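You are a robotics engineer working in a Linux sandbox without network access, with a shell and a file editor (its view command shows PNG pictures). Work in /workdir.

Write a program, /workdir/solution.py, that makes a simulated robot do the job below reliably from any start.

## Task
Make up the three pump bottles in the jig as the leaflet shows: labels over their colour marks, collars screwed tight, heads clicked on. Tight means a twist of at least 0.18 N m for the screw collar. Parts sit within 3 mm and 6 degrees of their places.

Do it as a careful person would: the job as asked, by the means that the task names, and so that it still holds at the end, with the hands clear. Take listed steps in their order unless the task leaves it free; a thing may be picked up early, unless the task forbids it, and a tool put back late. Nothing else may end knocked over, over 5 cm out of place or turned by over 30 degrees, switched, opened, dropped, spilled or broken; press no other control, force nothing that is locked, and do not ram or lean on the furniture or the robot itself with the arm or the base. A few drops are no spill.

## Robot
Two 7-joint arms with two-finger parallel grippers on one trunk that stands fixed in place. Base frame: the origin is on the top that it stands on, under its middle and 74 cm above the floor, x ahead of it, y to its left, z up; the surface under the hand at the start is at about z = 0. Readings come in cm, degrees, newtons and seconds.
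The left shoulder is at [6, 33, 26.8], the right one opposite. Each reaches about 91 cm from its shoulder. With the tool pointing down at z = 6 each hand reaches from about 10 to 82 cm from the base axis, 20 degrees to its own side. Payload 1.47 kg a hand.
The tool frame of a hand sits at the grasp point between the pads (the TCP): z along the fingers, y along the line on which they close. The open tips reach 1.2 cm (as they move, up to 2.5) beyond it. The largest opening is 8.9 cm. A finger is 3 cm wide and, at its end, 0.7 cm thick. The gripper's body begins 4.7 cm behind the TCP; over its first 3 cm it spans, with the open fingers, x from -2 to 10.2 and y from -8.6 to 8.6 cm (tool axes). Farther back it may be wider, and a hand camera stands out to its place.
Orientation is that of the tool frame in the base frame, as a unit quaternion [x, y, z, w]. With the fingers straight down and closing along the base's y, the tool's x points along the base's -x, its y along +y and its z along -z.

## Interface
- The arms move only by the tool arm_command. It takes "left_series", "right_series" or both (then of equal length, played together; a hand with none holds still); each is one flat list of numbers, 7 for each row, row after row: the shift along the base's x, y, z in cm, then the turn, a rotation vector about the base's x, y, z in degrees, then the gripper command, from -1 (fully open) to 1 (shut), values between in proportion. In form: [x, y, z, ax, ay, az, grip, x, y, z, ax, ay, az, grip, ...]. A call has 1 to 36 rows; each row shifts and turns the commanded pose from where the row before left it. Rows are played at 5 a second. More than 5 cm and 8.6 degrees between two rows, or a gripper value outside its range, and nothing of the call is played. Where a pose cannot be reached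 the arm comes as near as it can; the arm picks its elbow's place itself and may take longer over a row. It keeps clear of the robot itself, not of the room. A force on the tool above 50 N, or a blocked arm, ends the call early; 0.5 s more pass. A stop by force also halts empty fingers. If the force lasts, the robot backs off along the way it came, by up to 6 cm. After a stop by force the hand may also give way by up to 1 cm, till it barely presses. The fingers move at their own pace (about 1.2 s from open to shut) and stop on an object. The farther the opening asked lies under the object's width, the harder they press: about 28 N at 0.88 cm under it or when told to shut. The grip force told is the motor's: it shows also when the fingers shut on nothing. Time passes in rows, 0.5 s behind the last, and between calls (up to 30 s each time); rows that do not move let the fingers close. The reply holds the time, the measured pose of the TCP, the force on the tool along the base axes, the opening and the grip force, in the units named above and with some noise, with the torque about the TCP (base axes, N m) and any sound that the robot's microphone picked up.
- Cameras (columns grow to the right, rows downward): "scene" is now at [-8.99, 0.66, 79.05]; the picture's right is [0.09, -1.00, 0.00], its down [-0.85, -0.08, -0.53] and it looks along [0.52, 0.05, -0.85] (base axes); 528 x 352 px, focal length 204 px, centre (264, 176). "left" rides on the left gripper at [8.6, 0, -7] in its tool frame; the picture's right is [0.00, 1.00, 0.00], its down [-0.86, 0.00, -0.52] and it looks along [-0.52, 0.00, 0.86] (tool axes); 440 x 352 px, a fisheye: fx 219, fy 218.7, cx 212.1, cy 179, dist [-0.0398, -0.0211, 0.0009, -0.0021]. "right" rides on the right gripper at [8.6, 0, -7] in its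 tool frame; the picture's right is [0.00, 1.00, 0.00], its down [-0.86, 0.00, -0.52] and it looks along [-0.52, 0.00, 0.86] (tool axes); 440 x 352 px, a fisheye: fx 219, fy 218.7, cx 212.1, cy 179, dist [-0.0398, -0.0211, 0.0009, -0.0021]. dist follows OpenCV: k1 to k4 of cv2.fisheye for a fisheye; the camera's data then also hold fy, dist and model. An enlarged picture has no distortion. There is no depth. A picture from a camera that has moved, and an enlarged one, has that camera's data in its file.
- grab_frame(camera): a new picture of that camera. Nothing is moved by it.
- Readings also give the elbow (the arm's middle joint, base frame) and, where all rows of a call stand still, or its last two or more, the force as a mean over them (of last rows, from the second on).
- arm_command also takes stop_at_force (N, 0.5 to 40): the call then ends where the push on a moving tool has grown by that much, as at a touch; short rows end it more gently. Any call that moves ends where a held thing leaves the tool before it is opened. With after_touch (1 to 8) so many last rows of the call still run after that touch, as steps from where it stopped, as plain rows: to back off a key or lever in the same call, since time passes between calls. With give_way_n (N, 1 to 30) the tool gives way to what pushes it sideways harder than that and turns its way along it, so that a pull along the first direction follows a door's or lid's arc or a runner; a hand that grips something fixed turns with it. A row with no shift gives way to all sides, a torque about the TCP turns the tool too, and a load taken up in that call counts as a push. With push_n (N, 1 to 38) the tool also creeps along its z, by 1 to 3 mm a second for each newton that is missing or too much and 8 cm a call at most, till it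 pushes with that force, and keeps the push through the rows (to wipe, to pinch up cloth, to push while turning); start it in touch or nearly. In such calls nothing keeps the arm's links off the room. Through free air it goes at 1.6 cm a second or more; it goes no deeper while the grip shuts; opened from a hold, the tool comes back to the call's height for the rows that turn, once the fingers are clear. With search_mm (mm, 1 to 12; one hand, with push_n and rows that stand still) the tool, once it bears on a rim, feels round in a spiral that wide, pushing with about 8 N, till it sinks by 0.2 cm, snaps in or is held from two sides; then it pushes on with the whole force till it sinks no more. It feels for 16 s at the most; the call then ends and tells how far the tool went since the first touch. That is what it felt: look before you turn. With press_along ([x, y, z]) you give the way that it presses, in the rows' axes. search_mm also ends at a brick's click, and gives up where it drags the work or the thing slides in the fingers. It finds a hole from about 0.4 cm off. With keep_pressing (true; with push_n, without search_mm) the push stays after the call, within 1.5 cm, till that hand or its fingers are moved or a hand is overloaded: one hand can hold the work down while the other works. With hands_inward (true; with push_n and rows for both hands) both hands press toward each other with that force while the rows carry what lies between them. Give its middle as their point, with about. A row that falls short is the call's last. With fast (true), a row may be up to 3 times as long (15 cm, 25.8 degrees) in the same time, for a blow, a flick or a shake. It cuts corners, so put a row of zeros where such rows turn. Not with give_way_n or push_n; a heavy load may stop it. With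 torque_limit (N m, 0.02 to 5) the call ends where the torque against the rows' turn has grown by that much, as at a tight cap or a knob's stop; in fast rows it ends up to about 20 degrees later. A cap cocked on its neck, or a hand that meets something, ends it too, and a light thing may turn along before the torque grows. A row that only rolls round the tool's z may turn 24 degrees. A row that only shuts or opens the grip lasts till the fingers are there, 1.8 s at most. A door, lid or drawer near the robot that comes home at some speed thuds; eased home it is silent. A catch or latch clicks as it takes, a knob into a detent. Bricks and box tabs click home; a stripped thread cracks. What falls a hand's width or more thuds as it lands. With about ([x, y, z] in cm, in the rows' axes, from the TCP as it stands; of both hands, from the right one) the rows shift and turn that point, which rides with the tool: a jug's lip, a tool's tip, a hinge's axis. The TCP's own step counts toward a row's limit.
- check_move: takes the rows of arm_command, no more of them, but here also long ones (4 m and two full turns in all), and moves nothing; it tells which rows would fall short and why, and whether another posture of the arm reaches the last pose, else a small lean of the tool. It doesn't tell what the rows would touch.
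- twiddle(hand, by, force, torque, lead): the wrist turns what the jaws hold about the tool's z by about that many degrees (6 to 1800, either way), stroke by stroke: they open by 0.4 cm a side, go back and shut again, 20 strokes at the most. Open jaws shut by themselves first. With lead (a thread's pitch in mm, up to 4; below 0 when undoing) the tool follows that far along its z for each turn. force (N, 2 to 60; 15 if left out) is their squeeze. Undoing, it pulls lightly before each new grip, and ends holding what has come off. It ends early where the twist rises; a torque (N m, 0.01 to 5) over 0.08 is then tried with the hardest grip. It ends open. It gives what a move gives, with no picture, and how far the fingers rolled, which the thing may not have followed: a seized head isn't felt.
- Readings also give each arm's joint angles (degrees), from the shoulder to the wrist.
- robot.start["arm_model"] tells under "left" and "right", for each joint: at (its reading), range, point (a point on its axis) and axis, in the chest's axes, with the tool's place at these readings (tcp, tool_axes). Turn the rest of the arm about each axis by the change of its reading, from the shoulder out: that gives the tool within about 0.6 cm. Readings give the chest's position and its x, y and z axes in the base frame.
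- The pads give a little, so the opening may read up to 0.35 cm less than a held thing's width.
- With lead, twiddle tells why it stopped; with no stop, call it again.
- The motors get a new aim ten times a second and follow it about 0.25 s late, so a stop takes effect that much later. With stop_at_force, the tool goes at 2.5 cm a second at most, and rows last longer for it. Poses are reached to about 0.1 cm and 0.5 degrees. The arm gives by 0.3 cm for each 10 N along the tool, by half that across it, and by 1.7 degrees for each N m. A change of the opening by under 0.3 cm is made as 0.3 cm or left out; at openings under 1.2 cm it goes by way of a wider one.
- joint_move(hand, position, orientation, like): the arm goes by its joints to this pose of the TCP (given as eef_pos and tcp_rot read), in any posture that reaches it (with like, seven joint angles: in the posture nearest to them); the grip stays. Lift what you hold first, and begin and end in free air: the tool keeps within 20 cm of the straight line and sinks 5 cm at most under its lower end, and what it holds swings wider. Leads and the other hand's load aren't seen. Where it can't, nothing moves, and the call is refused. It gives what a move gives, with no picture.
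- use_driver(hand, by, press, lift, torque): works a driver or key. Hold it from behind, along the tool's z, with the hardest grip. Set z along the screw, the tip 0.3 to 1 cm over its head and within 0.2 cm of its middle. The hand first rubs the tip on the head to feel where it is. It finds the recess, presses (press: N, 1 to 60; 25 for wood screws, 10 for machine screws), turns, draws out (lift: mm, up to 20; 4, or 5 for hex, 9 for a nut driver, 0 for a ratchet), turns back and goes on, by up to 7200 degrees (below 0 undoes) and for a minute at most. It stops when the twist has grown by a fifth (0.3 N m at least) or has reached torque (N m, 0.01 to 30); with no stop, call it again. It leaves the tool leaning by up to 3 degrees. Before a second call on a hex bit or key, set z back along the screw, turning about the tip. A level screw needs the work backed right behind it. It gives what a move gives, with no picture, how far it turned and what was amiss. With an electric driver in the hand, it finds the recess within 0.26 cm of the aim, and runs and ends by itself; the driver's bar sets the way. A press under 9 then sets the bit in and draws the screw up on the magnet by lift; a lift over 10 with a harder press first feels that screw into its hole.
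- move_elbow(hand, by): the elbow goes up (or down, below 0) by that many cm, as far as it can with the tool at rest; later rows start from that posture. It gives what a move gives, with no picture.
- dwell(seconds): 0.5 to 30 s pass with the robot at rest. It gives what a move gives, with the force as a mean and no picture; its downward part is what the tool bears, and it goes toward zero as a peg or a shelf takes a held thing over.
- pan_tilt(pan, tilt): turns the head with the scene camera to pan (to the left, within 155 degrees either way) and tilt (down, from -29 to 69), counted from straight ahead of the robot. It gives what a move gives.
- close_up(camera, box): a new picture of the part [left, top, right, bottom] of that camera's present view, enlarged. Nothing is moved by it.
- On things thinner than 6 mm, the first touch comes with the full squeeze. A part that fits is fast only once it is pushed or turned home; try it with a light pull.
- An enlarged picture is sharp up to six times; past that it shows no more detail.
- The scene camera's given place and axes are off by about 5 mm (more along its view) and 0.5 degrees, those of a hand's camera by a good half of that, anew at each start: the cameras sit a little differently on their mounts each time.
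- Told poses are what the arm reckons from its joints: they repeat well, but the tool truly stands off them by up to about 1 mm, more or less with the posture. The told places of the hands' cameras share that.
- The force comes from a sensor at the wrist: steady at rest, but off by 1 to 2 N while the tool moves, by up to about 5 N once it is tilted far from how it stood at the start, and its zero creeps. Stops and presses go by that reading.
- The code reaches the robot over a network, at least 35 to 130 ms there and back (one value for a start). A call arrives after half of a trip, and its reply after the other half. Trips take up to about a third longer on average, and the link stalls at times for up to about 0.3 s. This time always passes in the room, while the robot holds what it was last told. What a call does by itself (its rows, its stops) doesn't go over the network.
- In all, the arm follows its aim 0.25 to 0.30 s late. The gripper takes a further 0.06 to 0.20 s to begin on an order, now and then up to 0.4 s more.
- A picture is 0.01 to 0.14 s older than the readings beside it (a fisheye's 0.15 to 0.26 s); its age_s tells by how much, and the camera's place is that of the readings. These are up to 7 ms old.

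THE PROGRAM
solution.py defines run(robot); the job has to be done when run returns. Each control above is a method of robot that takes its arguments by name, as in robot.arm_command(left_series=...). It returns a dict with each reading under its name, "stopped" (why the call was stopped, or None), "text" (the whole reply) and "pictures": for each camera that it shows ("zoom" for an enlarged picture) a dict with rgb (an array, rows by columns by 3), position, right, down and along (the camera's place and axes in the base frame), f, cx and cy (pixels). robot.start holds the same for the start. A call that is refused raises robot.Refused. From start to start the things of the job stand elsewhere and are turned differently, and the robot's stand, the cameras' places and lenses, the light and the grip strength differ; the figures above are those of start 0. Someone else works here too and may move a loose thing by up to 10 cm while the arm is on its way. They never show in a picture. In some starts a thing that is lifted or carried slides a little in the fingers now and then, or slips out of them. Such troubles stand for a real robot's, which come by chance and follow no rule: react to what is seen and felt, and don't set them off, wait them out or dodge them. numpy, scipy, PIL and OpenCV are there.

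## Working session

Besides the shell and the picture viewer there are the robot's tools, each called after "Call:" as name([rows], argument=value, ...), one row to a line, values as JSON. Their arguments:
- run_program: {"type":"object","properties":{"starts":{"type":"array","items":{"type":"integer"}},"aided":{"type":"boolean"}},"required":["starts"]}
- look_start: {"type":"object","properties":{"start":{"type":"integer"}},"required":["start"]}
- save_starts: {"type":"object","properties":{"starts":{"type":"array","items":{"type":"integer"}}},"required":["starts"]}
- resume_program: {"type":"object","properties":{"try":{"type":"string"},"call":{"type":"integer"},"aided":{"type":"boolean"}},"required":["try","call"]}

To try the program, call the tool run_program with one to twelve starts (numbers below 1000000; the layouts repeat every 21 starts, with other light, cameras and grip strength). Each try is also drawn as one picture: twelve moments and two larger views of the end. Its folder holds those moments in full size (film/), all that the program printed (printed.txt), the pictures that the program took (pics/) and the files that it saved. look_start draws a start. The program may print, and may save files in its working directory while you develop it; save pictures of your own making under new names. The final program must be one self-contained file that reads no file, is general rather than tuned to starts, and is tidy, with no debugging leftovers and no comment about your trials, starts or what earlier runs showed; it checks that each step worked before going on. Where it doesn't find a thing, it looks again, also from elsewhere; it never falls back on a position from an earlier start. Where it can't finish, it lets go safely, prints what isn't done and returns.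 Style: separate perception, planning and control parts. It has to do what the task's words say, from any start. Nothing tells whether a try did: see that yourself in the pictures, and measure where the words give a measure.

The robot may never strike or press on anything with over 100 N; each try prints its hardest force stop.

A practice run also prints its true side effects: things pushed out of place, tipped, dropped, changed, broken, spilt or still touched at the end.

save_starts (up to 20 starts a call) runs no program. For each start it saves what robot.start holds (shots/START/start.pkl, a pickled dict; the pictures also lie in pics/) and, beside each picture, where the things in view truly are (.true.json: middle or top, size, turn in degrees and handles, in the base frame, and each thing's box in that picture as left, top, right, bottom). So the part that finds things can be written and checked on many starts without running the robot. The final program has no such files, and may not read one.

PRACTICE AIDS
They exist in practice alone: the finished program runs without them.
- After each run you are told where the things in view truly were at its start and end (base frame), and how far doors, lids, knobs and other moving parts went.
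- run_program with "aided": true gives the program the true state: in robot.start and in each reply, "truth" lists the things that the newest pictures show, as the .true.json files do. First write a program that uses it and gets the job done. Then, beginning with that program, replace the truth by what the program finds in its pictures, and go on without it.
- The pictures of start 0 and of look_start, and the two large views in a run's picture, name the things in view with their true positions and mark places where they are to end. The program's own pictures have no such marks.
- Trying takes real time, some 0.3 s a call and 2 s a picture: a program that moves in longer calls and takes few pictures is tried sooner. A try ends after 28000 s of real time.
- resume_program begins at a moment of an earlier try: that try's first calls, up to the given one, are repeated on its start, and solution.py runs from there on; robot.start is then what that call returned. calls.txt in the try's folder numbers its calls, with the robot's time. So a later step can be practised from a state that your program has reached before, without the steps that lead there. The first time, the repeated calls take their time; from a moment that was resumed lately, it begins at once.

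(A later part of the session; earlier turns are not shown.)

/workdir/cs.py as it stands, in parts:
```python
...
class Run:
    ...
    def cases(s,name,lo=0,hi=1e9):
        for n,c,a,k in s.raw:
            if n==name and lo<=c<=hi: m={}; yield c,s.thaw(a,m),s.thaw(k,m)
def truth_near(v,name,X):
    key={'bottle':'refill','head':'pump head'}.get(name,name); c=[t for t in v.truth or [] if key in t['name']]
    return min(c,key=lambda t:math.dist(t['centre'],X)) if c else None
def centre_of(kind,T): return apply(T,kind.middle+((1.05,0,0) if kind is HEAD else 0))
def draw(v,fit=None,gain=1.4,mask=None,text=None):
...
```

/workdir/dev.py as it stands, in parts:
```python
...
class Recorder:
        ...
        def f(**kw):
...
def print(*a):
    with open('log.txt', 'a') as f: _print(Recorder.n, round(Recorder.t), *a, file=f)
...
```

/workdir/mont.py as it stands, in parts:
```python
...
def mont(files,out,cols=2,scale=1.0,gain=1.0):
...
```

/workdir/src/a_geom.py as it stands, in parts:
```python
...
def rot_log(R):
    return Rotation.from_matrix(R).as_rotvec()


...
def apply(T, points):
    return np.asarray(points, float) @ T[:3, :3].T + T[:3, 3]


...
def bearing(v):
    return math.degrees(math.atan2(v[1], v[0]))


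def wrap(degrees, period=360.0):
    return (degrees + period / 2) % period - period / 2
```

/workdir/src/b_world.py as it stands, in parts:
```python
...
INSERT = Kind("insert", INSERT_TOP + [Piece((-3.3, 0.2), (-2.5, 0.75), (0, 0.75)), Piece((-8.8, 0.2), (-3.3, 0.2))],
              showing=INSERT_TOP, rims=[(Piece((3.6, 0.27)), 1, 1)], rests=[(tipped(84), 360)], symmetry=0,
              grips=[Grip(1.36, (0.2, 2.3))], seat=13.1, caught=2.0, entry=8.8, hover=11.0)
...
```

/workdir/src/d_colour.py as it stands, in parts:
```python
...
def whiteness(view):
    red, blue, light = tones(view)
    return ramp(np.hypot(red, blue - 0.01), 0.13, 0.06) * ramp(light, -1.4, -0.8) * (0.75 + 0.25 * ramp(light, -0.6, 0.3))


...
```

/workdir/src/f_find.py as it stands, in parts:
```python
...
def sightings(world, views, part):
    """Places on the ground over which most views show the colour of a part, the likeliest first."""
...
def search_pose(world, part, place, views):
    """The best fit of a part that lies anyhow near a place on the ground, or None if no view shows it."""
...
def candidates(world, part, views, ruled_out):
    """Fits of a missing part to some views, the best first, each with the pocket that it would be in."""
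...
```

View /workdir/v/a.png

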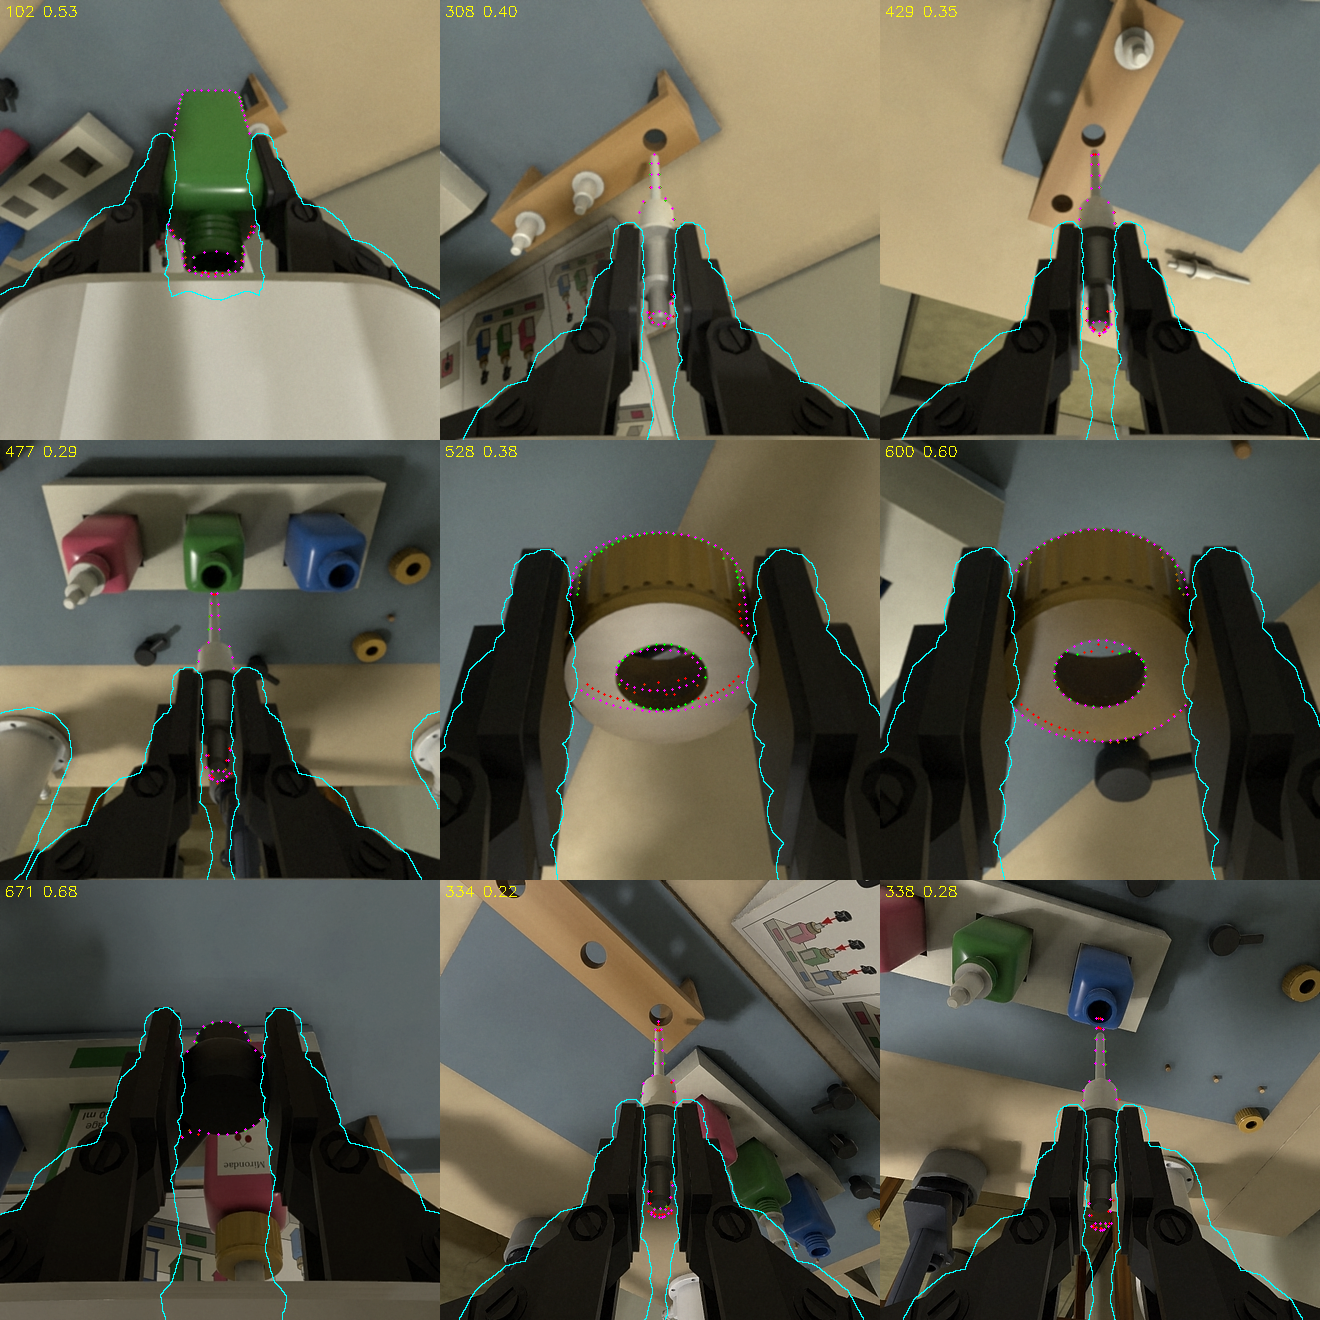

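```bash
cd /workdir; cat > t16.py <<'E'
# truth of held parts vs planned
from cs import *
for run in sys.argv[1:]:
    R=Run(run); print(run)
    for c,(part,T,v,tool,w),k in R.cases('fit_in_hand'):
        t=truth_near(v,part.kind.name,centre_of(part.kind,T))
        if t: print(' ',c,part.name,'true-in-tool',(np.array(t['centre'])-tool[:3,3])@tool[:3,:3],'err',(np.array(t['centre'])-centre_of(part.kind,T))@tool[:3,:3],'tilt',t['tilt'],'yaw',round(wrap(t['yaw']-90-bearing(T[:3,0]),part.kind.symmetry or 1)))
        if c>700 and run.endswith('17'): break
E
python3 t16.py 016_start0 016_start17; python3 - <<'E'
from cs import *
R=Run('016_start0')
for n in list(range(183,196))+list(range(203,218)):
    name,kw,r=R.log[n]
    if 'time' in r:
        s=kw.get('left_series'); print(n,name,r['time'],len(s)//7 if s else '',(np.array(s).reshape(-1,7)[:,:6].sum(0)) if s else '',r['left_eef_pos'],np.degrees(rot_log(Rotation.from_quat(r['left_tcp_rot']).as_matrix()@Rotation.from_quat(R.log[193][2]['left_tcp_rot']).as_matrix().T)))
E
```

```text
016_start0
  102 green bottle true-in-tool [-0.39  0.02  2.27] err [ 0.11  0.02 -0.08] tilt 0 yaw -1
  106 green bottle true-in-tool [-0.49 -0.05  2.26] err [ 0.19 -0.07 -0.21] tilt 1 yaw -1
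  198 pink bottle true-in-tool [-0.1   0.08  2.43] err [-0.1   0.08  0.1 ] tilt 0 yaw 0
  202 pink bottle true-in-tool [-0.11 -0.03  2.38] err [ 0.06 -0.03 -0.21] tilt 0 yaw 0
  252 blue bottle true-in-tool [-0.07  0.06  2.27] err [-0.07  0.06 -0.11] tilt 1 yaw 0
  255 blue bottle true-in-tool [-0.08 -0.01  2.3 ] err [ 0.04 -0.   -0.12] tilt 1 yaw 0
  308 insert true-in-tool [ 0.05 -0.01  5.54] err [ 0.03 -0.02  0.02] tilt 1 yaw 0
  429 insert true-in-tool [0.09 0.01 5.43] err [ 0.11  0.   -0.09] tilt 1 yaw 0
  433 insert true-in-tool [0.08 0.01 5.43] err [ 0.08  0.01 -0.1 ] tilt 0 yaw 0
  473 insert true-in-tool [ 0.05 -0.08  5.59] err [ 0.03 -0.08  0.08] tilt 0 yaw 0
  477 insert true-in-tool [ 0.02 -0.03  5.5 ] err [-0.17 -0.06  0.01] tilt 3 yaw 0
  528 collar true-in-tool [-0.07 -0.07  1.83] err [-0.14 -0.04  0.02] tilt 0 yaw 0
  532 collar true-in-tool [-0.05 -0.    1.88] err [ 0.33  0.05 -0.77] tilt 16 yaw 0
  535 collar true-in-tool [-0.05 -0.    1.88] err [-0.01  0.01 -0.1 ] tilt 16 yaw 0
  539 collar true-in-tool [-0.05 -0.03  1.84] err [-0.02 -0.01 -0.19] tilt 1 yaw 0
  600 collar true-in-tool [-0.05 -0.04  1.97] err [-0.05 -0.03  0.1 ] tilt 0 yaw 0
  604 collar true-in-tool [-0.05 -0.06  1.98] err [-0.01 -0.04 -0.04] tilt 0 yaw 0
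  671 head true-in-tool [-1.   -0.54  1.53] err [-0.26  0.2  -0.2 ] tilt 0 yaw 16
  674 head true-in-tool [-1.07 -0.49  1.54] err [-0.31  0.18 -0.  ] tilt 2 yaw 15
  747 head true-in-tool [ 0.97 -0.43  1.78] err [ 0.06  0.1  -0.22] tilt 0 yaw -1
  750 head true-in-tool [ 0.95 -0.52  1.84] err [-0.08 -0.03  0.01] tilt 1 yaw 0
016_start17
  91 green bottle true-in-tool [-0.08 -0.01  2.29] err [-0.1  -0.03 -0.04] tilt 0 yaw -1
  95 green bottle true-in-tool [ 0.1  -0.01  2.27] err [ 0.24 -0.   -0.13] tilt 1 yaw 0
  135 pink bottle true-in-tool [0.09 0.09 2.32] err [ 0.1   0.08 -0.08] tilt 0 yaw 0
  138 pink bottle true-in-tool [-0.05 -0.04  2.25] err [ 0.12 -0.05 -0.1 ] tilt 1 yaw -1
  179 blue bottle true-in-tool [0.01 0.05 2.32] err [ 0.01  0.04 -0.03] tilt 0 yaw 0
  182 blue bottle true-in-tool [-0.   -0.05  2.31] err [ 0.07 -0.07 -0.15] tilt 1 yaw 0
  254 insert true-in-tool [ 0.1  -0.05  5.56] err [ 0.1  -0.04  0.05] tilt 1 yaw 0
  258 insert true-in-tool [0.08 0.05 5.59] err [-0.15  0.06  0.07] tilt 3 yaw 0
  296 insert true-in-tool [-0.   -0.03  5.63] err [-0.01 -0.02  0.12] tilt 0 yaw 0
  300 insert true-in-tool [ 0.02 -0.02  5.56] err [-0.02 -0.07 -0.06] tilt 1 yaw 0
  334 insert true-in-tool [-0.01  0.04  5.55] err [0.01 0.03 0.01] tilt 1 yaw 0
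  338 insert true-in-tool [0.   0.04 5.59] err [-0.1   0.07  0.05] tilt 4 yaw 0
  562 insert true-in-tool [-0.93 -0.    5.37] err [-1.13  0.03 -0.05] tilt 28 yaw 0
  565 insert true-in-tool [-1.02  0.04  5.36] err [-1.18  0.1  -0.08] tilt 28 yaw 0
  789 insert true-in-tool [-1.05  0.04  5.39] err [-1.24  0.07 -0.03] tilt 29 yaw 0
183 dwell 238.5   [30.72, 2.77, 15.24] [ 0.57  0.01 -0.46]
185 arm_command 239.4 1 [-0.12 -0.04 -0.05 -0.13 -0.04  0.31] [30.6, 2.64, 15.24] [ 0.12 -0.12 -0.46]
186 dwell 240.4   [30.6, 2.66, 15.23] [ 0.12 -0.12 -0.46]
187 arm_command 241.2 1 [ 0.    0.07 -0.04  0.32  0.08  0.31] [30.59, 2.75, 15.14] [ 0.57  0.01 -0.46]
188 dwell 242.3   [30.59, 2.74, 15.15] [ 0.57  0.01 -0.46]
189 arm_command 243.1 1 [ 0.01 -0.01  0.04 -0.13 -0.04  0.31] [30.6, 2.76, 15.24] [0.57 0.01 0.  ]
190 dwell 244.2   [30.6, 2.75, 15.24] [0.57 0.01 0.  ]
191 arm_command 244.9 1 [ 0.   -0.02 -0.05 -0.13 -0.04 -0.15] [30.59, 2.73, 15.13] [0.57 0.01 0.  ]
192 dwell 246.0   [30.59, 2.73, 15.14] [0.57 0.01 0.  ]
193 arm_command 249.4 14 [ 0.03 -0.01 -6.5  -0.13 -0.04 -0.15] [30.59, 2.77, 8.65] [0. 0. 0.]
194 dwell 250.4   [30.6, 2.76, 8.68] [0. 0. 0.]
195 arm_command 251.8 1 [0. 0. 0. 0. 0. 0.] [30.6, 2.76, 8.69] [0. 0. 0.]
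204 arm_command 262.5 1 [ 0.02  0.   -0.01 -0.26 -0.4   0.28] [39.24, 12.97, 22.38] [ -0.37   1.07 179.08]
205 arm_command 264.3 6 [ 0.01 -0.01 -8.51  0.31  0.17 -0.3 ] [39.3, 13.01, 13.8] [ -0.     0.89 178.51]
206 dwell 265.3   [39.27, 12.98, 13.83] [ -0.     0.89 178.51]
207 arm_command 266.1 1 [-0.02 -0.02  0.04  0.2  -0.06  0.28] [39.27, 12.95, 13.93] [  0.18   0.   179.08]
208 dwell 267.2   [39.26, 12.96, 13.91] [  0.18   0.   179.08]
209 arm_command 268.0 1 [-0.01  0.   -0.04 -0.37 -0.17 -0.29] [39.26, 12.97, 13.89] [ -0.     0.89 178.51]
210 dwell 269.0   [39.24, 12.94, 13.87] [ -0.     0.89 178.51]
211 arm_command 269.8 1 [ 0.01  0.02  0.    0.2  -0.06  0.28] [39.24, 12.94, 13.85] [ -0.01   0.9  179.08]
212 dwell 270.9   [39.24, 12.94, 13.85] [ -0.01   0.9  179.08]
213 arm_command 272.4 13 [ 0.01  0.02 -3.88  0.2  -0.06 -0.3 ] [39.2, 12.95, 12.92] [  0.35   0.9  179.08]
214 dwell 273.5   [39.21, 12.95, 12.94] [  0.35   0.9  179.08]
215 arm_command 276.4 10 [ 0.04  0.01 -2.97  0.2  -0.28 -0.3 ] [39.16, 12.93, 10.11] [ -0.35  -0.   178.97]
216 dwell 277.5   [39.17, 12.93, 10.11] [ -0.17  -0.   178.85]
217 arm_command 278.6 1 [0. 0. 0. 0. 0. 0.] [39.28, 12.95, 10.1] [ -0.89  -0.01 178.85]
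```

```bash
cd /workdir; cat > t17.py <<'E'
from cs import *
R=Run('016_start0'); ims=[]
for c,(W,p,V,ro),k in R.cases('candidates',300):
    S=sightings(W,V,p); print(c,len(V),p.name,[s[:2].round() for s in S[:8]])
    C=candidates(W,p,V,ro); print('   ',[(round(f.score,2),apply(f.T,INSERT.middle).round(),k) for f,k in C])
    X=np.array([23.7,45.6,0]); f=search_pose(W,p,X,V); print('   true place',f.score,apply(f.T,INSERT.middle),f.T[:3,2])
    if not ims:
        for v in V[:3]: ims.append(draw(v,f))
        for v in V[:3]: ims.append(cv2.cvtColor((whiteness(v)*255).astype(np.uint8),cv2.COLOR_GRAY2BGR))
mont(ims,'v/a.png',3)
for n in range(306,312):
    r=R.log[n][2]; print(n,R.log[n][0],r.get('time'),r.get('left_eef_pos'),r.get('left_grip_width'))
E
python3 t17.py
```

```text
320 3 insert [array([42., 17.]), array([36., 17.]), array([36.,  8.]), array([43., -6.]), array([28., 46.]), array([24., 46.]), array([35., -5.]), array([19., 46.])]
    [(0.33, array([35.,  8.,  6.]), None), (0.32, array([35., 12.,  6.]), None), (0.28, array([43., 13.,  6.]), None), (0.12, array([46., 37.,  8.]), None), (0.09, array([39., -4., 10.]), 2), (0.02, array([39., 13., 10.]), 0), (0.01, array([39.,  5., 10.]), 1)]
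   true place 0.24968986796121448 [23.5  45.56  0.87] [0.99 0.05 0.1 ]
373 11 insert [array([36., 17.]), array([43., 17.]), array([36., -8.]), array([22., -2.]), array([35.,  3.]), array([28., 46.]), array([37.,  8.]), array([ 54., -10.])]
    [(0.17, array([35., -6.,  6.]), None), (0.13, array([46., 37.,  8.]), None), (0.09, array([39., 13., 11.]), 0), (0.06, array([39., -4., 11.]), 2), (0.03, array([39.,  5., 10.]), 1)]
   true place 0.23725523039844235 [23.72 45.65  0.87] [0.99 0.03 0.1 ]
404 20 insert [array([36., -8.]), array([36., 17.]), array([43., 17.]), array([35.,  3.]), array([22., -2.]), array([28., 46.]), array([38.,  8.]), array([ 54., -10.])]
    [(0.15, array([35., -6.,  6.]), None), (0.12, array([46., 37.,  8.]), None), (0.07, array([39., 13., 11.]), 0), (0.07, array([39.,  5., 10.]), 1), (0.05, array([39., -4., 11.]), 2)]
   true place 0.25367780607462337 [23.78 45.75  0.87] [0.99 0.05 0.1 ]
306 arm_command 394.8 [45.98, 37.48, 24.88] 1.37
307 dwell 395.8 [45.99, 37.48, 24.84] 1.37
308 close_up None None None
309 joint_move 398.1 [45.35, 46.55, 32.55] 1.25
310 joint_move 398.8 [45.35, 46.56, 32.56] 0.41
311 dwell 400.3 [45.35, 46.56, 32.56] 0.41
```

View /workdir/v/a.png

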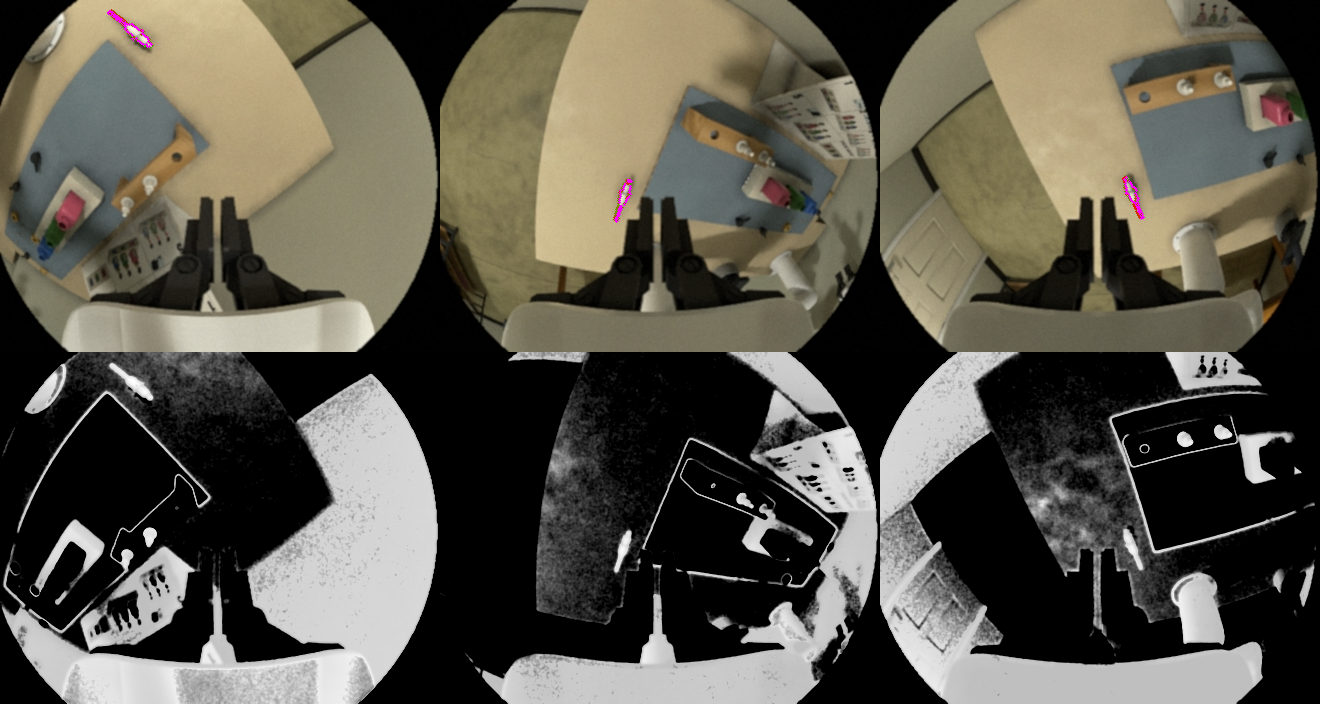

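```bash
cd /workdir; wc -l src/*.py; cat src/a_geom.py src/b_world.py
```

```text
    96 src/a_geom.py
   307 src/b_world.py
   151 src/c_view.py
    83 src/d_colour.py
   167 src/e_fit.py
   177 src/f_find.py
   102 src/k_kin.py
   274 src/l_plan.py
   266 src/l_reach.py
   168 src/m_control.py
   218 src/p_eyes.py
   172 src/q_skills.py
   122 src/r_job.py
  2303 total
import collections
import contextlib
import functools
import itertools
import math

import cv2
import numpy as np
from scipy.sparse.csgraph import dijkstra
from scipy.spatial.distance import cdist
from scipy.spatial.transform import Rotation

UP = np.array([0.0, 0.0, 1.0])


def unit(v):
    v = np.asarray(v, float)
    return v / np.maximum(np.linalg.norm(v, axis=-1, keepdims=True), 1e-12)


def turn(axis, degrees):
    return Rotation.from_rotvec(unit(axis) * math.radians(degrees)).as_matrix()


def rot_log(R):
    return Rotation.from_matrix(R).as_rotvec()


def rot_exp(v):
    return Rotation.from_rotvec(v).as_matrix()


def pose(R=None, p=(0, 0, 0)):
    T = np.eye(4)
    if R is not None:
        T[:3, :3] = R
    T[:3, 3] = p
    return T


def inverse(T):
    return pose(T[:3, :3].T, -T[:3, :3].T @ T[:3, 3])


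def apply(T, points):
    return np.asarray(points, float) @ T[:3, :3].T + T[:3, 3]


def carried(poses, spheres):
    """Spheres (x, y, z, radius) of one frame, with that frame at each of the poses."""
    centres = spheres[:, :3] @ np.swapaxes(poses[..., :3, :3], -1, -2) + poses[..., None, :3, 3]
    return np.concatenate([centres, np.broadcast_to(spheres[:, 3:], (*centres.shape[:-1], 1))], axis=-1)


def shifted(T, by):
    return pose(T[:3, :3], T[:3, 3] + by)


def between(A, B, s):
    """The pose a fraction s along the straight way from A to B."""
    spin = rot_log(B[:3, :3] @ A[:3, :3].T)
    return pose(rot_exp(spin * s) @ A[:3, :3], A[:3, 3] + (B[:3, 3] - A[:3, 3]) * s)


def gap(A, B):
    """Distance (cm) and angle (degrees) between two poses."""
    return (float(np.linalg.norm(A[:3, 3] - B[:3, 3])),
            math.degrees(np.linalg.norm(rot_log(A[:3, :3] @ B[:3, :3].T))))


def angle(a, b):
    return math.degrees(math.acos(float(np.clip(unit(a) @ unit(b), -1, 1))))


def align(a, b):
    """The least rotation that takes the direction a to b."""
    return turn(np.cross(a, b), angle(a, b))


def axes(z, x):
    """A rotation with the given z axis and its x axis as near to x as can be."""
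    z = unit(z)
    y = unit(np.cross(z, x))
    return np.column_stack([np.cross(y, z), y, z])


def level(degrees):
    return np.array([math.cos(math.radians(degrees)), math.sin(math.radians(degrees)), 0.0])


def bearing(v):
    return math.degrees(math.atan2(v[1], v[0]))


def wrap(degrees, period=360.0):
    return (degrees + period / 2) % period - period / 2


# ---------------------------------------------------------------------------------------------
# What the things of the job are like. Lengths are in cm.
# ---------------------------------------------------------------------------------------------

class Piece:
    """A convex body of level rings (z, radius[, straight half length in x, and in y])."""

    def __init__(self, *rings, at=(0.0, 0.0)):
        rings = np.array([(*r, 0, 0)[:4] for r in rings], float)
        around = (np.arange(32) + 0.5) * np.pi / 16
        circle = np.column_stack([np.cos(around), np.sin(around)])
        outline = at + rings[:, 1, None, None] * circle + rings[:, None, 2:] * np.sign(circle)
        heights = np.broadcast_to(rings[:, 0, None, None], (len(rings), 32, 1))
        self.points = np.unique(np.concatenate([outline, heights], axis=2).reshape(-1, 3), axis=0)
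        widest = rings[np.argmax(rings[:, 1:] @ (2, 1, 1))]
        self.corner = widest[1]
        self.half = np.append(widest[2:] + widest[1], np.ptp(rings[:, 0]) / 2)
        self.centre = np.append(at, rings[:, 0].min() + self.half[2])

    def spheres(self):
        """Spheres that roughly cover the piece."""
        longest = np.argmax(self.half)
        radius = np.linalg.norm(np.delete(self.half, longest)) * 0.9
        along = np.eye(3)[longest] * max(self.half[longest] - radius / 2, 0)
        return beads(self.centre - along, self.centre + along, radius, 1.2)


def block(xs, ys, zs):
    half = (np.ptp(xs) / 2, np.ptp(ys) / 2)
    return Piece((zs[0], 0, *half), (zs[1], 0, *half), at=(np.mean(xs), np.mean(ys)))


def beads(a, b, radius, spacing=0.8):
    """Spheres (x, y, z, radius) in a row from a to b."""
    count = math.ceil(math.dist(a, b) / (radius * spacing)) + 1
    return np.column_stack([np.linspace(a, b, count), np.full(count, radius)])


class Thing:
    """Pieces at a pose in the base frame."""

    def __init__(self, name, pieces, T):
        self.name, self.pieces, self.T = name, pieces, T

    def points(self, T=None):
        return apply(self.T if T is None else T, np.vstack([p.points for p in self.pieces]))


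BOARD_TOP, JIG_TOP, POCKET_FLOOR, RACK_TOP = 0.9, 5.3, 2.3, 10.3
POCKET_HALF = 2.3
POCKET_PLACES = (8.5, 0.0, -8.5)
RACK_HOLES = ((7.0, 21.0), (7.0, 27.0), (7.0, 33.0))
RACK_SHELVES = ((7.0, 24.0), (7.0, 30.0))
COLOURS = ("pink", "green", "blue")

# The work place in the bench frame, whose origin lies on the table under the middle of the jig.
BOARD_SPAN = ((-17.0, 13.0), (-37.0, 37.0))
JIG_SPAN = ((-4.5, 4.5), (-13.5, 13.5))
RACK_SPAN = ((5.0, 9.0), (18.0, 36.0))
TABLE_SPANS = (((-44.5, 35.5), (-44.0, 60.5)), ((-44.5, -9.5), (-61.5, -44.0)))
FIXTURES = {
    "table": [block(*span, (-9, 0)) for span in TABLE_SPANS],
    "board": [block(*BOARD_SPAN, (-1, BOARD_TOP))],
    "pegs": [Piece((0, 0.25), (1.7, 0.25), at=(-10.0, y)) for y in (-20.2, -26.7, -33.2)],
    "jig": [block(*JIG_SPAN, (BOARD_TOP, JIG_TOP))],
    "rack": [block(*RACK_SPAN, (BOARD_TOP, RACK_TOP))],
    "walls": [block((-9, 60), (-90, -45.5), (-80, 200)), block((-120, 0), (-90, -62), (-80, 200)),
              block((37, 60), (-90, 150), (-80, 200)), block((12, 40), (-50, 150), (61, 90)),
              block((23, 40), (-50, 150), (49, 62))],
}
LEAFLET_FOOT, LEAFLET_LEAN, LEAFLET_HALF, LEAFLET_LENGTH = 15.5, 27.0, 21.0, 29.7
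LEAFLET = [block((0, 14), (-LEAFLET_HALF - 1, LEAFLET_HALF + 1), (0, LEAFLET_LENGTH))]
PART_CEILING = 12.0


class Grip:
    """Two sides of a part that lie `width` apart over some heights, at these turns about the z axis of `frame`."""

    def __init__(self, width, heights, rolls=range(0, 360, 15), cost=0.0, frame=np.eye(4)):
        self.width, self.heights, self.rolls, self.cost, self.frame = width, heights, rolls, cost, frame


class Shape:
    """What a camera sees of a thing: the outline of some pieces, and the edges of flat faces and holes.

    Each of the `rims` is a ring, the way it faces along z, and whether it is brighter inside.
    """

    def __init__(self, pieces, rims):
        self.outlined, self.rims = pieces, rims
        self.points = np.vstack([p.points for p in pieces])
        self.bottom, self.top = self.points[:, 2].min(), self.points[:, 2].max()
        self.middle = np.array([0.0, 0.0, (self.bottom + self.top) / 2])
        self.size = np.linalg.norm(self.points - self.middle, axis=1).max()


class Kind(Shape):
    """A kind of part. Its frame has z up as it is mounted and x toward its label or spout.

    `showing` are the pieces that stay in sight when it is mounted. `rests` are the ways in which it
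    lies on level ground and `leans` some in which it lies on an edge, each with the turn about the
    vertical after which it looks the same. Its shape repeats after a turn by `symmetry` about its
    axis (0 for a round part). `seat` is the height of its frame when it is mounted, and it perches
    `perch` above that till it is made fast. Above the perch, it can safely be let go below `caught`,
    clears what it goes onto at `entry`, and is lined up with that at `hover`.
    """

    def __init__(self, name, pieces, rims, rests, symmetry, grips, seat, caught, entry, hover,
                 perch=0.0, leans=(), showing=None):
        super().__init__(pieces, rims)
        self.name, self.pieces, self.sunk = name, pieces, Shape(showing or pieces, rims)
        self.rests, self.leans, self.symmetry, self.grips = rests, list(leans), symmetry, grips
        self.seat, self.perch, self.caught, self.entry, self.hover = seat, perch, caught, entry, hover
        self.width = grips[0].width
        self.spheres = np.vstack([piece.spheres() for piece in pieces])

    def levelled(self, R):
        """The resting orientation nearest to R."""
        ups = []
        for rest, _ in self.rests:
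            spin = bearing(R[2]) - bearing(rest[2])
            ups.append(turn(UP, round(spin / self.symmetry) * self.symmetry if self.symmetry else spin) @ rest[2])
        return align(R @ max(ups, key=lambda up: up @ R[2]), UP) @ R

    def laid(self, R, place):
        """The pose in which it is turned by R and has its middle over a place on the ground."""
        T = pose(R, place - R @ self.middle)
        return shifted(T, (place[2] - apply(T, self.points)[:, 2].min()) * UP)


def tipped(degrees, roll=0):
    return turn((1, 0, 0), degrees) @ turn(UP, roll)


def bottle_pieces(foot):
    rings = (*foot, (8.3, 1.45), (8.85, 1.25), (9.15, 0.75))
    return [Piece(*[(z, 0.75, half, half) for z, half in rings]), Piece((9.15, 1.22), (10.5, 1.22), (10.75, 1.15))]


INSERT_TOP = [Piece((0, 1.15), (0.2, 1.15)), Piece((0.2, 0.68), (2.3, 0.68), (2.4, 0.55)),
              Piece((2.4, 0.35), (3.5, 0.35), (3.6, 0.27))]
BOTTLE = Kind("bottle", bottle_pieces([(0, 1.3), (0.15, 1.45)]), showing=bottle_pieces([(2.9, 1.45)]),
              rims=[(Piece((10.75, 0.85)), 1, -1)],
              rests=[(tipped(0), 90), (tipped(90), 360), (tipped(90, 45), 360)], symmetry=90,
              grips=[Grip(4.4, (0.5, 8.3), range(0, 360, 90)), Grip(5.6, (0.5, 8.3), range(45, 360, 90), cost=4.0)],
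              seat=POCKET_FLOOR, caught=1.5, entry=3.0, hover=6.0)
INSERT = Kind("insert", INSERT_TOP + [Piece((-3.3, 0.2), (-2.5, 0.75), (0, 0.75)), Piece((-8.8, 0.2), (-3.3, 0.2))],
              showing=INSERT_TOP, rims=[(Piece((3.6, 0.27)), 1, 1)], rests=[(tipped(84), 360)], symmetry=0,
              grips=[Grip(1.36, (0.2, 2.3))], seat=13.1, caught=2.0, entry=8.8, hover=11.0)
COLLAR = Kind("collar", [Piece((0, 1.55), (0.05, 1.6), (1.75, 1.6), (1.8, 1.55))],
              rims=[(Piece((1.8, 0.73)), 1, -1), (Piece((0, 1.35)), -1, -1)],
              rests=[(tipped(0), 0), (tipped(180), 0), (tipped(90), 360)], leans=[(tipped(25), 360), (tipped(155), 360)],
              symmetry=0, grips=[Grip(3.12, (0.05, 1.75))], seat=11.8, perch=0.7, caught=0.4, entry=4.2, hover=7.0)
HEAD = Kind("head",
            [Piece((1.25, 1.18), (1.5, 1.29), (2.25, 1.29), (2.5, 1.17)), Piece((0, 0.77), (0.07, 0.84), (1.25, 0.84)),
             Piece(*[(z, 0.02, 1.13, half) for z, half in ((1.7, 0.23), (1.85, 0.38), (2.2, 0.38), (2.35, 0.23))],
                   at=(2.15, 0))],
            rims=[], rests=[(tipped(0), 360), (tipped(180), 360), (tipped(90, -16), 360), (tipped(-90, 16), 360)],
            symmetry=360, grips=[Grip(2.6, (1.4, 2.3)), Grip(1.66, (0.05, 1.2), cost=0.3),
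                                 Grip(2.5, (-0.8, 0.8), (0, 180), 2.0, pose(tipped(90), (0, 0, 1.25)))],
            seat=15.5, perch=0.45, caught=0.4, entry=0.75, hover=4.5)
STACK = (BOTTLE, INSERT, COLLAR, HEAD)


class Part(Thing):
    """A part of the kit; `pocket` is where it has been mounted, and `fast` whether it is done there."""

    def __init__(self, kind, T, colour=None):
        super().__init__(f"{colour} {kind.name}" if colour else kind.name, kind.pieces, T)
        self.kind, self.colour = kind, colour
        self.pocket, self.fast = None, False

    @property
    def tilt(self):
        return angle(self.T[:3, 2], UP)

    @property
    def sunk(self):
        """Whether it sits in a hole; an insert cannot stand upright anywhere else."""
        return self.pocket is not None or self.kind is INSERT and self.tilt < 20

    @property
    def shape(self):
        return self.kind.sunk if self.sunk else self.kind

    @property
    def middle(self):
        return apply(self.T, self.shape.middle)


class World:
    """What is known of the bench and the parts on it. `doubt` is how far off the bench may be."""

    UNSEEN = [block((-22, 35), (-60, 60), (0, PART_CEILING))]

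    def __init__(self, bench, leaflet):
        self.bench, self.leaflet, self.doubt = bench, leaflet, 2.0
        self.parts, self.marks = [], None
        self.surveyed, self.last_seen = False, None

    def fixtures(self):
        things = [Thing(name, pieces, self.bench) for name, pieces in FIXTURES.items()]
        return things + [Thing("post", pieces, T) for pieces, T in POST] + [Thing("leaflet", LEAFLET, self.leaflet)]

    def unseen(self):
        """The room in which a loose part may stand unnoticed."""
        return Thing("unseen", self.UNSEEN, self.bench)

    def obstacles(self):
        return self.fixtures() + self.parts + ([] if self.surveyed else [self.unseen()])

    def loose(self, kind):
        return [part for part in self.parts if part.kind is kind and part.pocket is None]

    def mounted(self, kind, pocket):
        return next((part for part in self.parts if part.kind is kind and part.pocket == pocket), None)

    def under(self, kind, pocket):
        """The part onto which one of this kind goes; None for a bottle or where it is not there yet."""
        return None if kind is BOTTLE else self.mounted(STACK[STACK.index(kind) - 1], pocket)

    def vacant(self, part):
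        """The pockets that are ready for a part."""
        pockets = [pocket for pocket in range(len(POCKET_PLACES)) if not self.mounted(part.kind, pocket)]
        if part.kind is BOTTLE:
            return [pocket for pocket in pockets if self.marks[pocket] == part.colour]
        return [pocket for pocket in pockets if self.under(part.kind, pocket) and self.under(part.kind, pocket).fast]

    def missing(self):
        """Stand-ins for the parts whose places are not known."""
        names = collections.Counter(part.name for part in self.parts)
        kit = [Part(kind, pose(), colour if kind is BOTTLE else None) for kind in STACK for colour in COLOURS]
        return [part for k, part in enumerate(kit) if sum(p.name == part.name for p in kit[:k + 1]) > names[part.name]]

    def lose(self, part, place):
        """Notes that a part has to be looked for, first near a place."""
        self.parts = [p for p in self.parts if p is not part]
        self.surveyed, self.last_seen = False, place

    def seat(self, kind, pocket):
        """The pose of a mounted part, with its label or spout to the front."""
        T = self.bench @ pose(turn(UP, 180), (0, POCKET_PLACES[pocket], kind.seat))
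        if self.under(kind, pocket):
            T[:2, 3] = self.under(kind, pocket).middle[:2]
        return T

    def grounded(self, points):
        """The points of the table, board, jig or rack that lie under points of the base frame."""
        local = apply(inverse(self.bench), points)
        local[..., 2] = np.select([within(local, span) for span in (JIG_SPAN, RACK_SPAN, BOARD_SPAN)],
                                  [JIG_TOP, RACK_TOP, BOARD_TOP], 0.0)
        return apply(self.bench, local)

    def on_table(self, points, margin=0.0):
        local = apply(inverse(self.bench), points)
        return np.any([within(local, span, margin) for span in TABLE_SPANS], axis=0)


def within(points, span, margin=0.0):
    return np.all([(points[..., i] > low + margin) & (points[..., i] < high - margin)
                   for i, (low, high) in enumerate(span)], axis=0)


# ---------------------------------------------------------------------------------------------
# What the robot is like.
# ---------------------------------------------------------------------------------------------

WIDEST = 8.9
POST = [([Piece((0, 5.0), (1.5, 5.0)), block((-3, 3), (-3, 3), (0, 12))], pose()),
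        ([block((-3, 3), (-3, 3), (0, 70))], pose(turn((0, 1, 0), -12), (0, 0, 8)))]

# Capsules round the left arm with all joints at zero, from its foot: link, two ends, radius.
LINKS = [(0, (0, 0, 2), (0, 0, 14), 6.0), (1, (0, 0, 16), (0, 0, 27), 5.4),
         (2, (0, -7.5, 26.8), (0, -7.5, 42), 5.0), (2, (0, -7.5, 42), (0, 0, 42), 5.0),
         (3, (0, 0, 44), (1, -1, 53), 4.8), (3, (5.25, -2, 56.1), (5.25, 6.5, 56.1), 5.0),
         (4, (5.25, 6.5, 56.1), (-2.5, 6.5, 65.5), 4.9), (4, (-2.5, 6.5, 65.5), (-2.5, 0, 65.5), 4.7),
         (4, (-2.5, 0, 65.5), (-2.5, 0, 76), 4.4), (5, (-2.5, 1, 77), (-2.5, 7, 84), 3.8),
         (5, (-2.5, 7, 84), (-2.5, 6.5, 90.4), 4.0), (6, (-2.5, 4, 90.4), (-2.5, 0, 90.4), 4.2),
         (6, (-2.5, 0, 90.4), (-10.6, 0, 89.9), 4.3), (6, (-10.1, 0, 90.4), (-10.1, 0, 99), 4.1)]
LENS = np.array([8.6, 0.0, -7.0])
CAMERA_MOUNT = pose(axes((-0.517, 0, 0.856), (0, 1, 0)), LENS)


def finger_reach(width):
    """How far the finger tips reach beyond the tool's centre point at an opening."""
    return math.sqrt(5.5 ** 2 - (width / 2 - 0.9) ** 2) - 2.99


def hand_spheres(width):
    """Spheres round the gripper and its camera, in the tool frame."""
    y, tip = width / 2, finger_reach(width)
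    finger = [beads((-1.15, y + 0.4, z), (1.15, y + 0.4, z), 0.4, 2) for z in tip - 0.4 - 0.85 * np.arange(5)]
    finger += [np.array([(x, y + 0.35, tip - 0.15, 0.15) for x in (-1.35, 1.35)]),
               beads((0, y + 0.7, tip - 1.8), (0, y + 0.9, tip - 4.2), 0.7, 1.5)]
    for x in (-0.5, 0.5):
        finger += [beads((x, y + 1.2, tip - 5.2), (x, y + 3.0, tip - 7.8), 1.15, 1.4),
                   beads((x, y + 0.6, tip - 5.3), (x, 2.0, -6.0), 0.9, 2.0)]
    finger += [beads((0, y + 3.0, tip - 7.8), (0, 4.5, -9.0), 1.2, 1.4)]
    finger = np.vstack(finger)
    body = [beads((0, -3.2, z), (0, 3.2, z), r) for z, r in ((-6.7, 2.1), (-8.5, 2.9))]
    body += [beads((x, -3.9, -5.8), (x, 3.9, -5.8), 1.1, 1.5) for x in (-1.1, 1.1)]
    body += [beads((0, -1.8, z), (0, 1.8, z), 3.8) for z in (-11.0, -14.0)]
    body += [np.array([(0, 0, -17.5, 4.2), (0, 5.3, -18, 1.6), (-4.2, 0, -10, 2.5), (9.2, 0, -8.3, 2.1)]),
             beads((4, 0, -12.3), (8, 0, -9.3), 1.0, 1.5)]
    return np.vstack([finger, finger * (1, -1, 1, 1)] + body)
```

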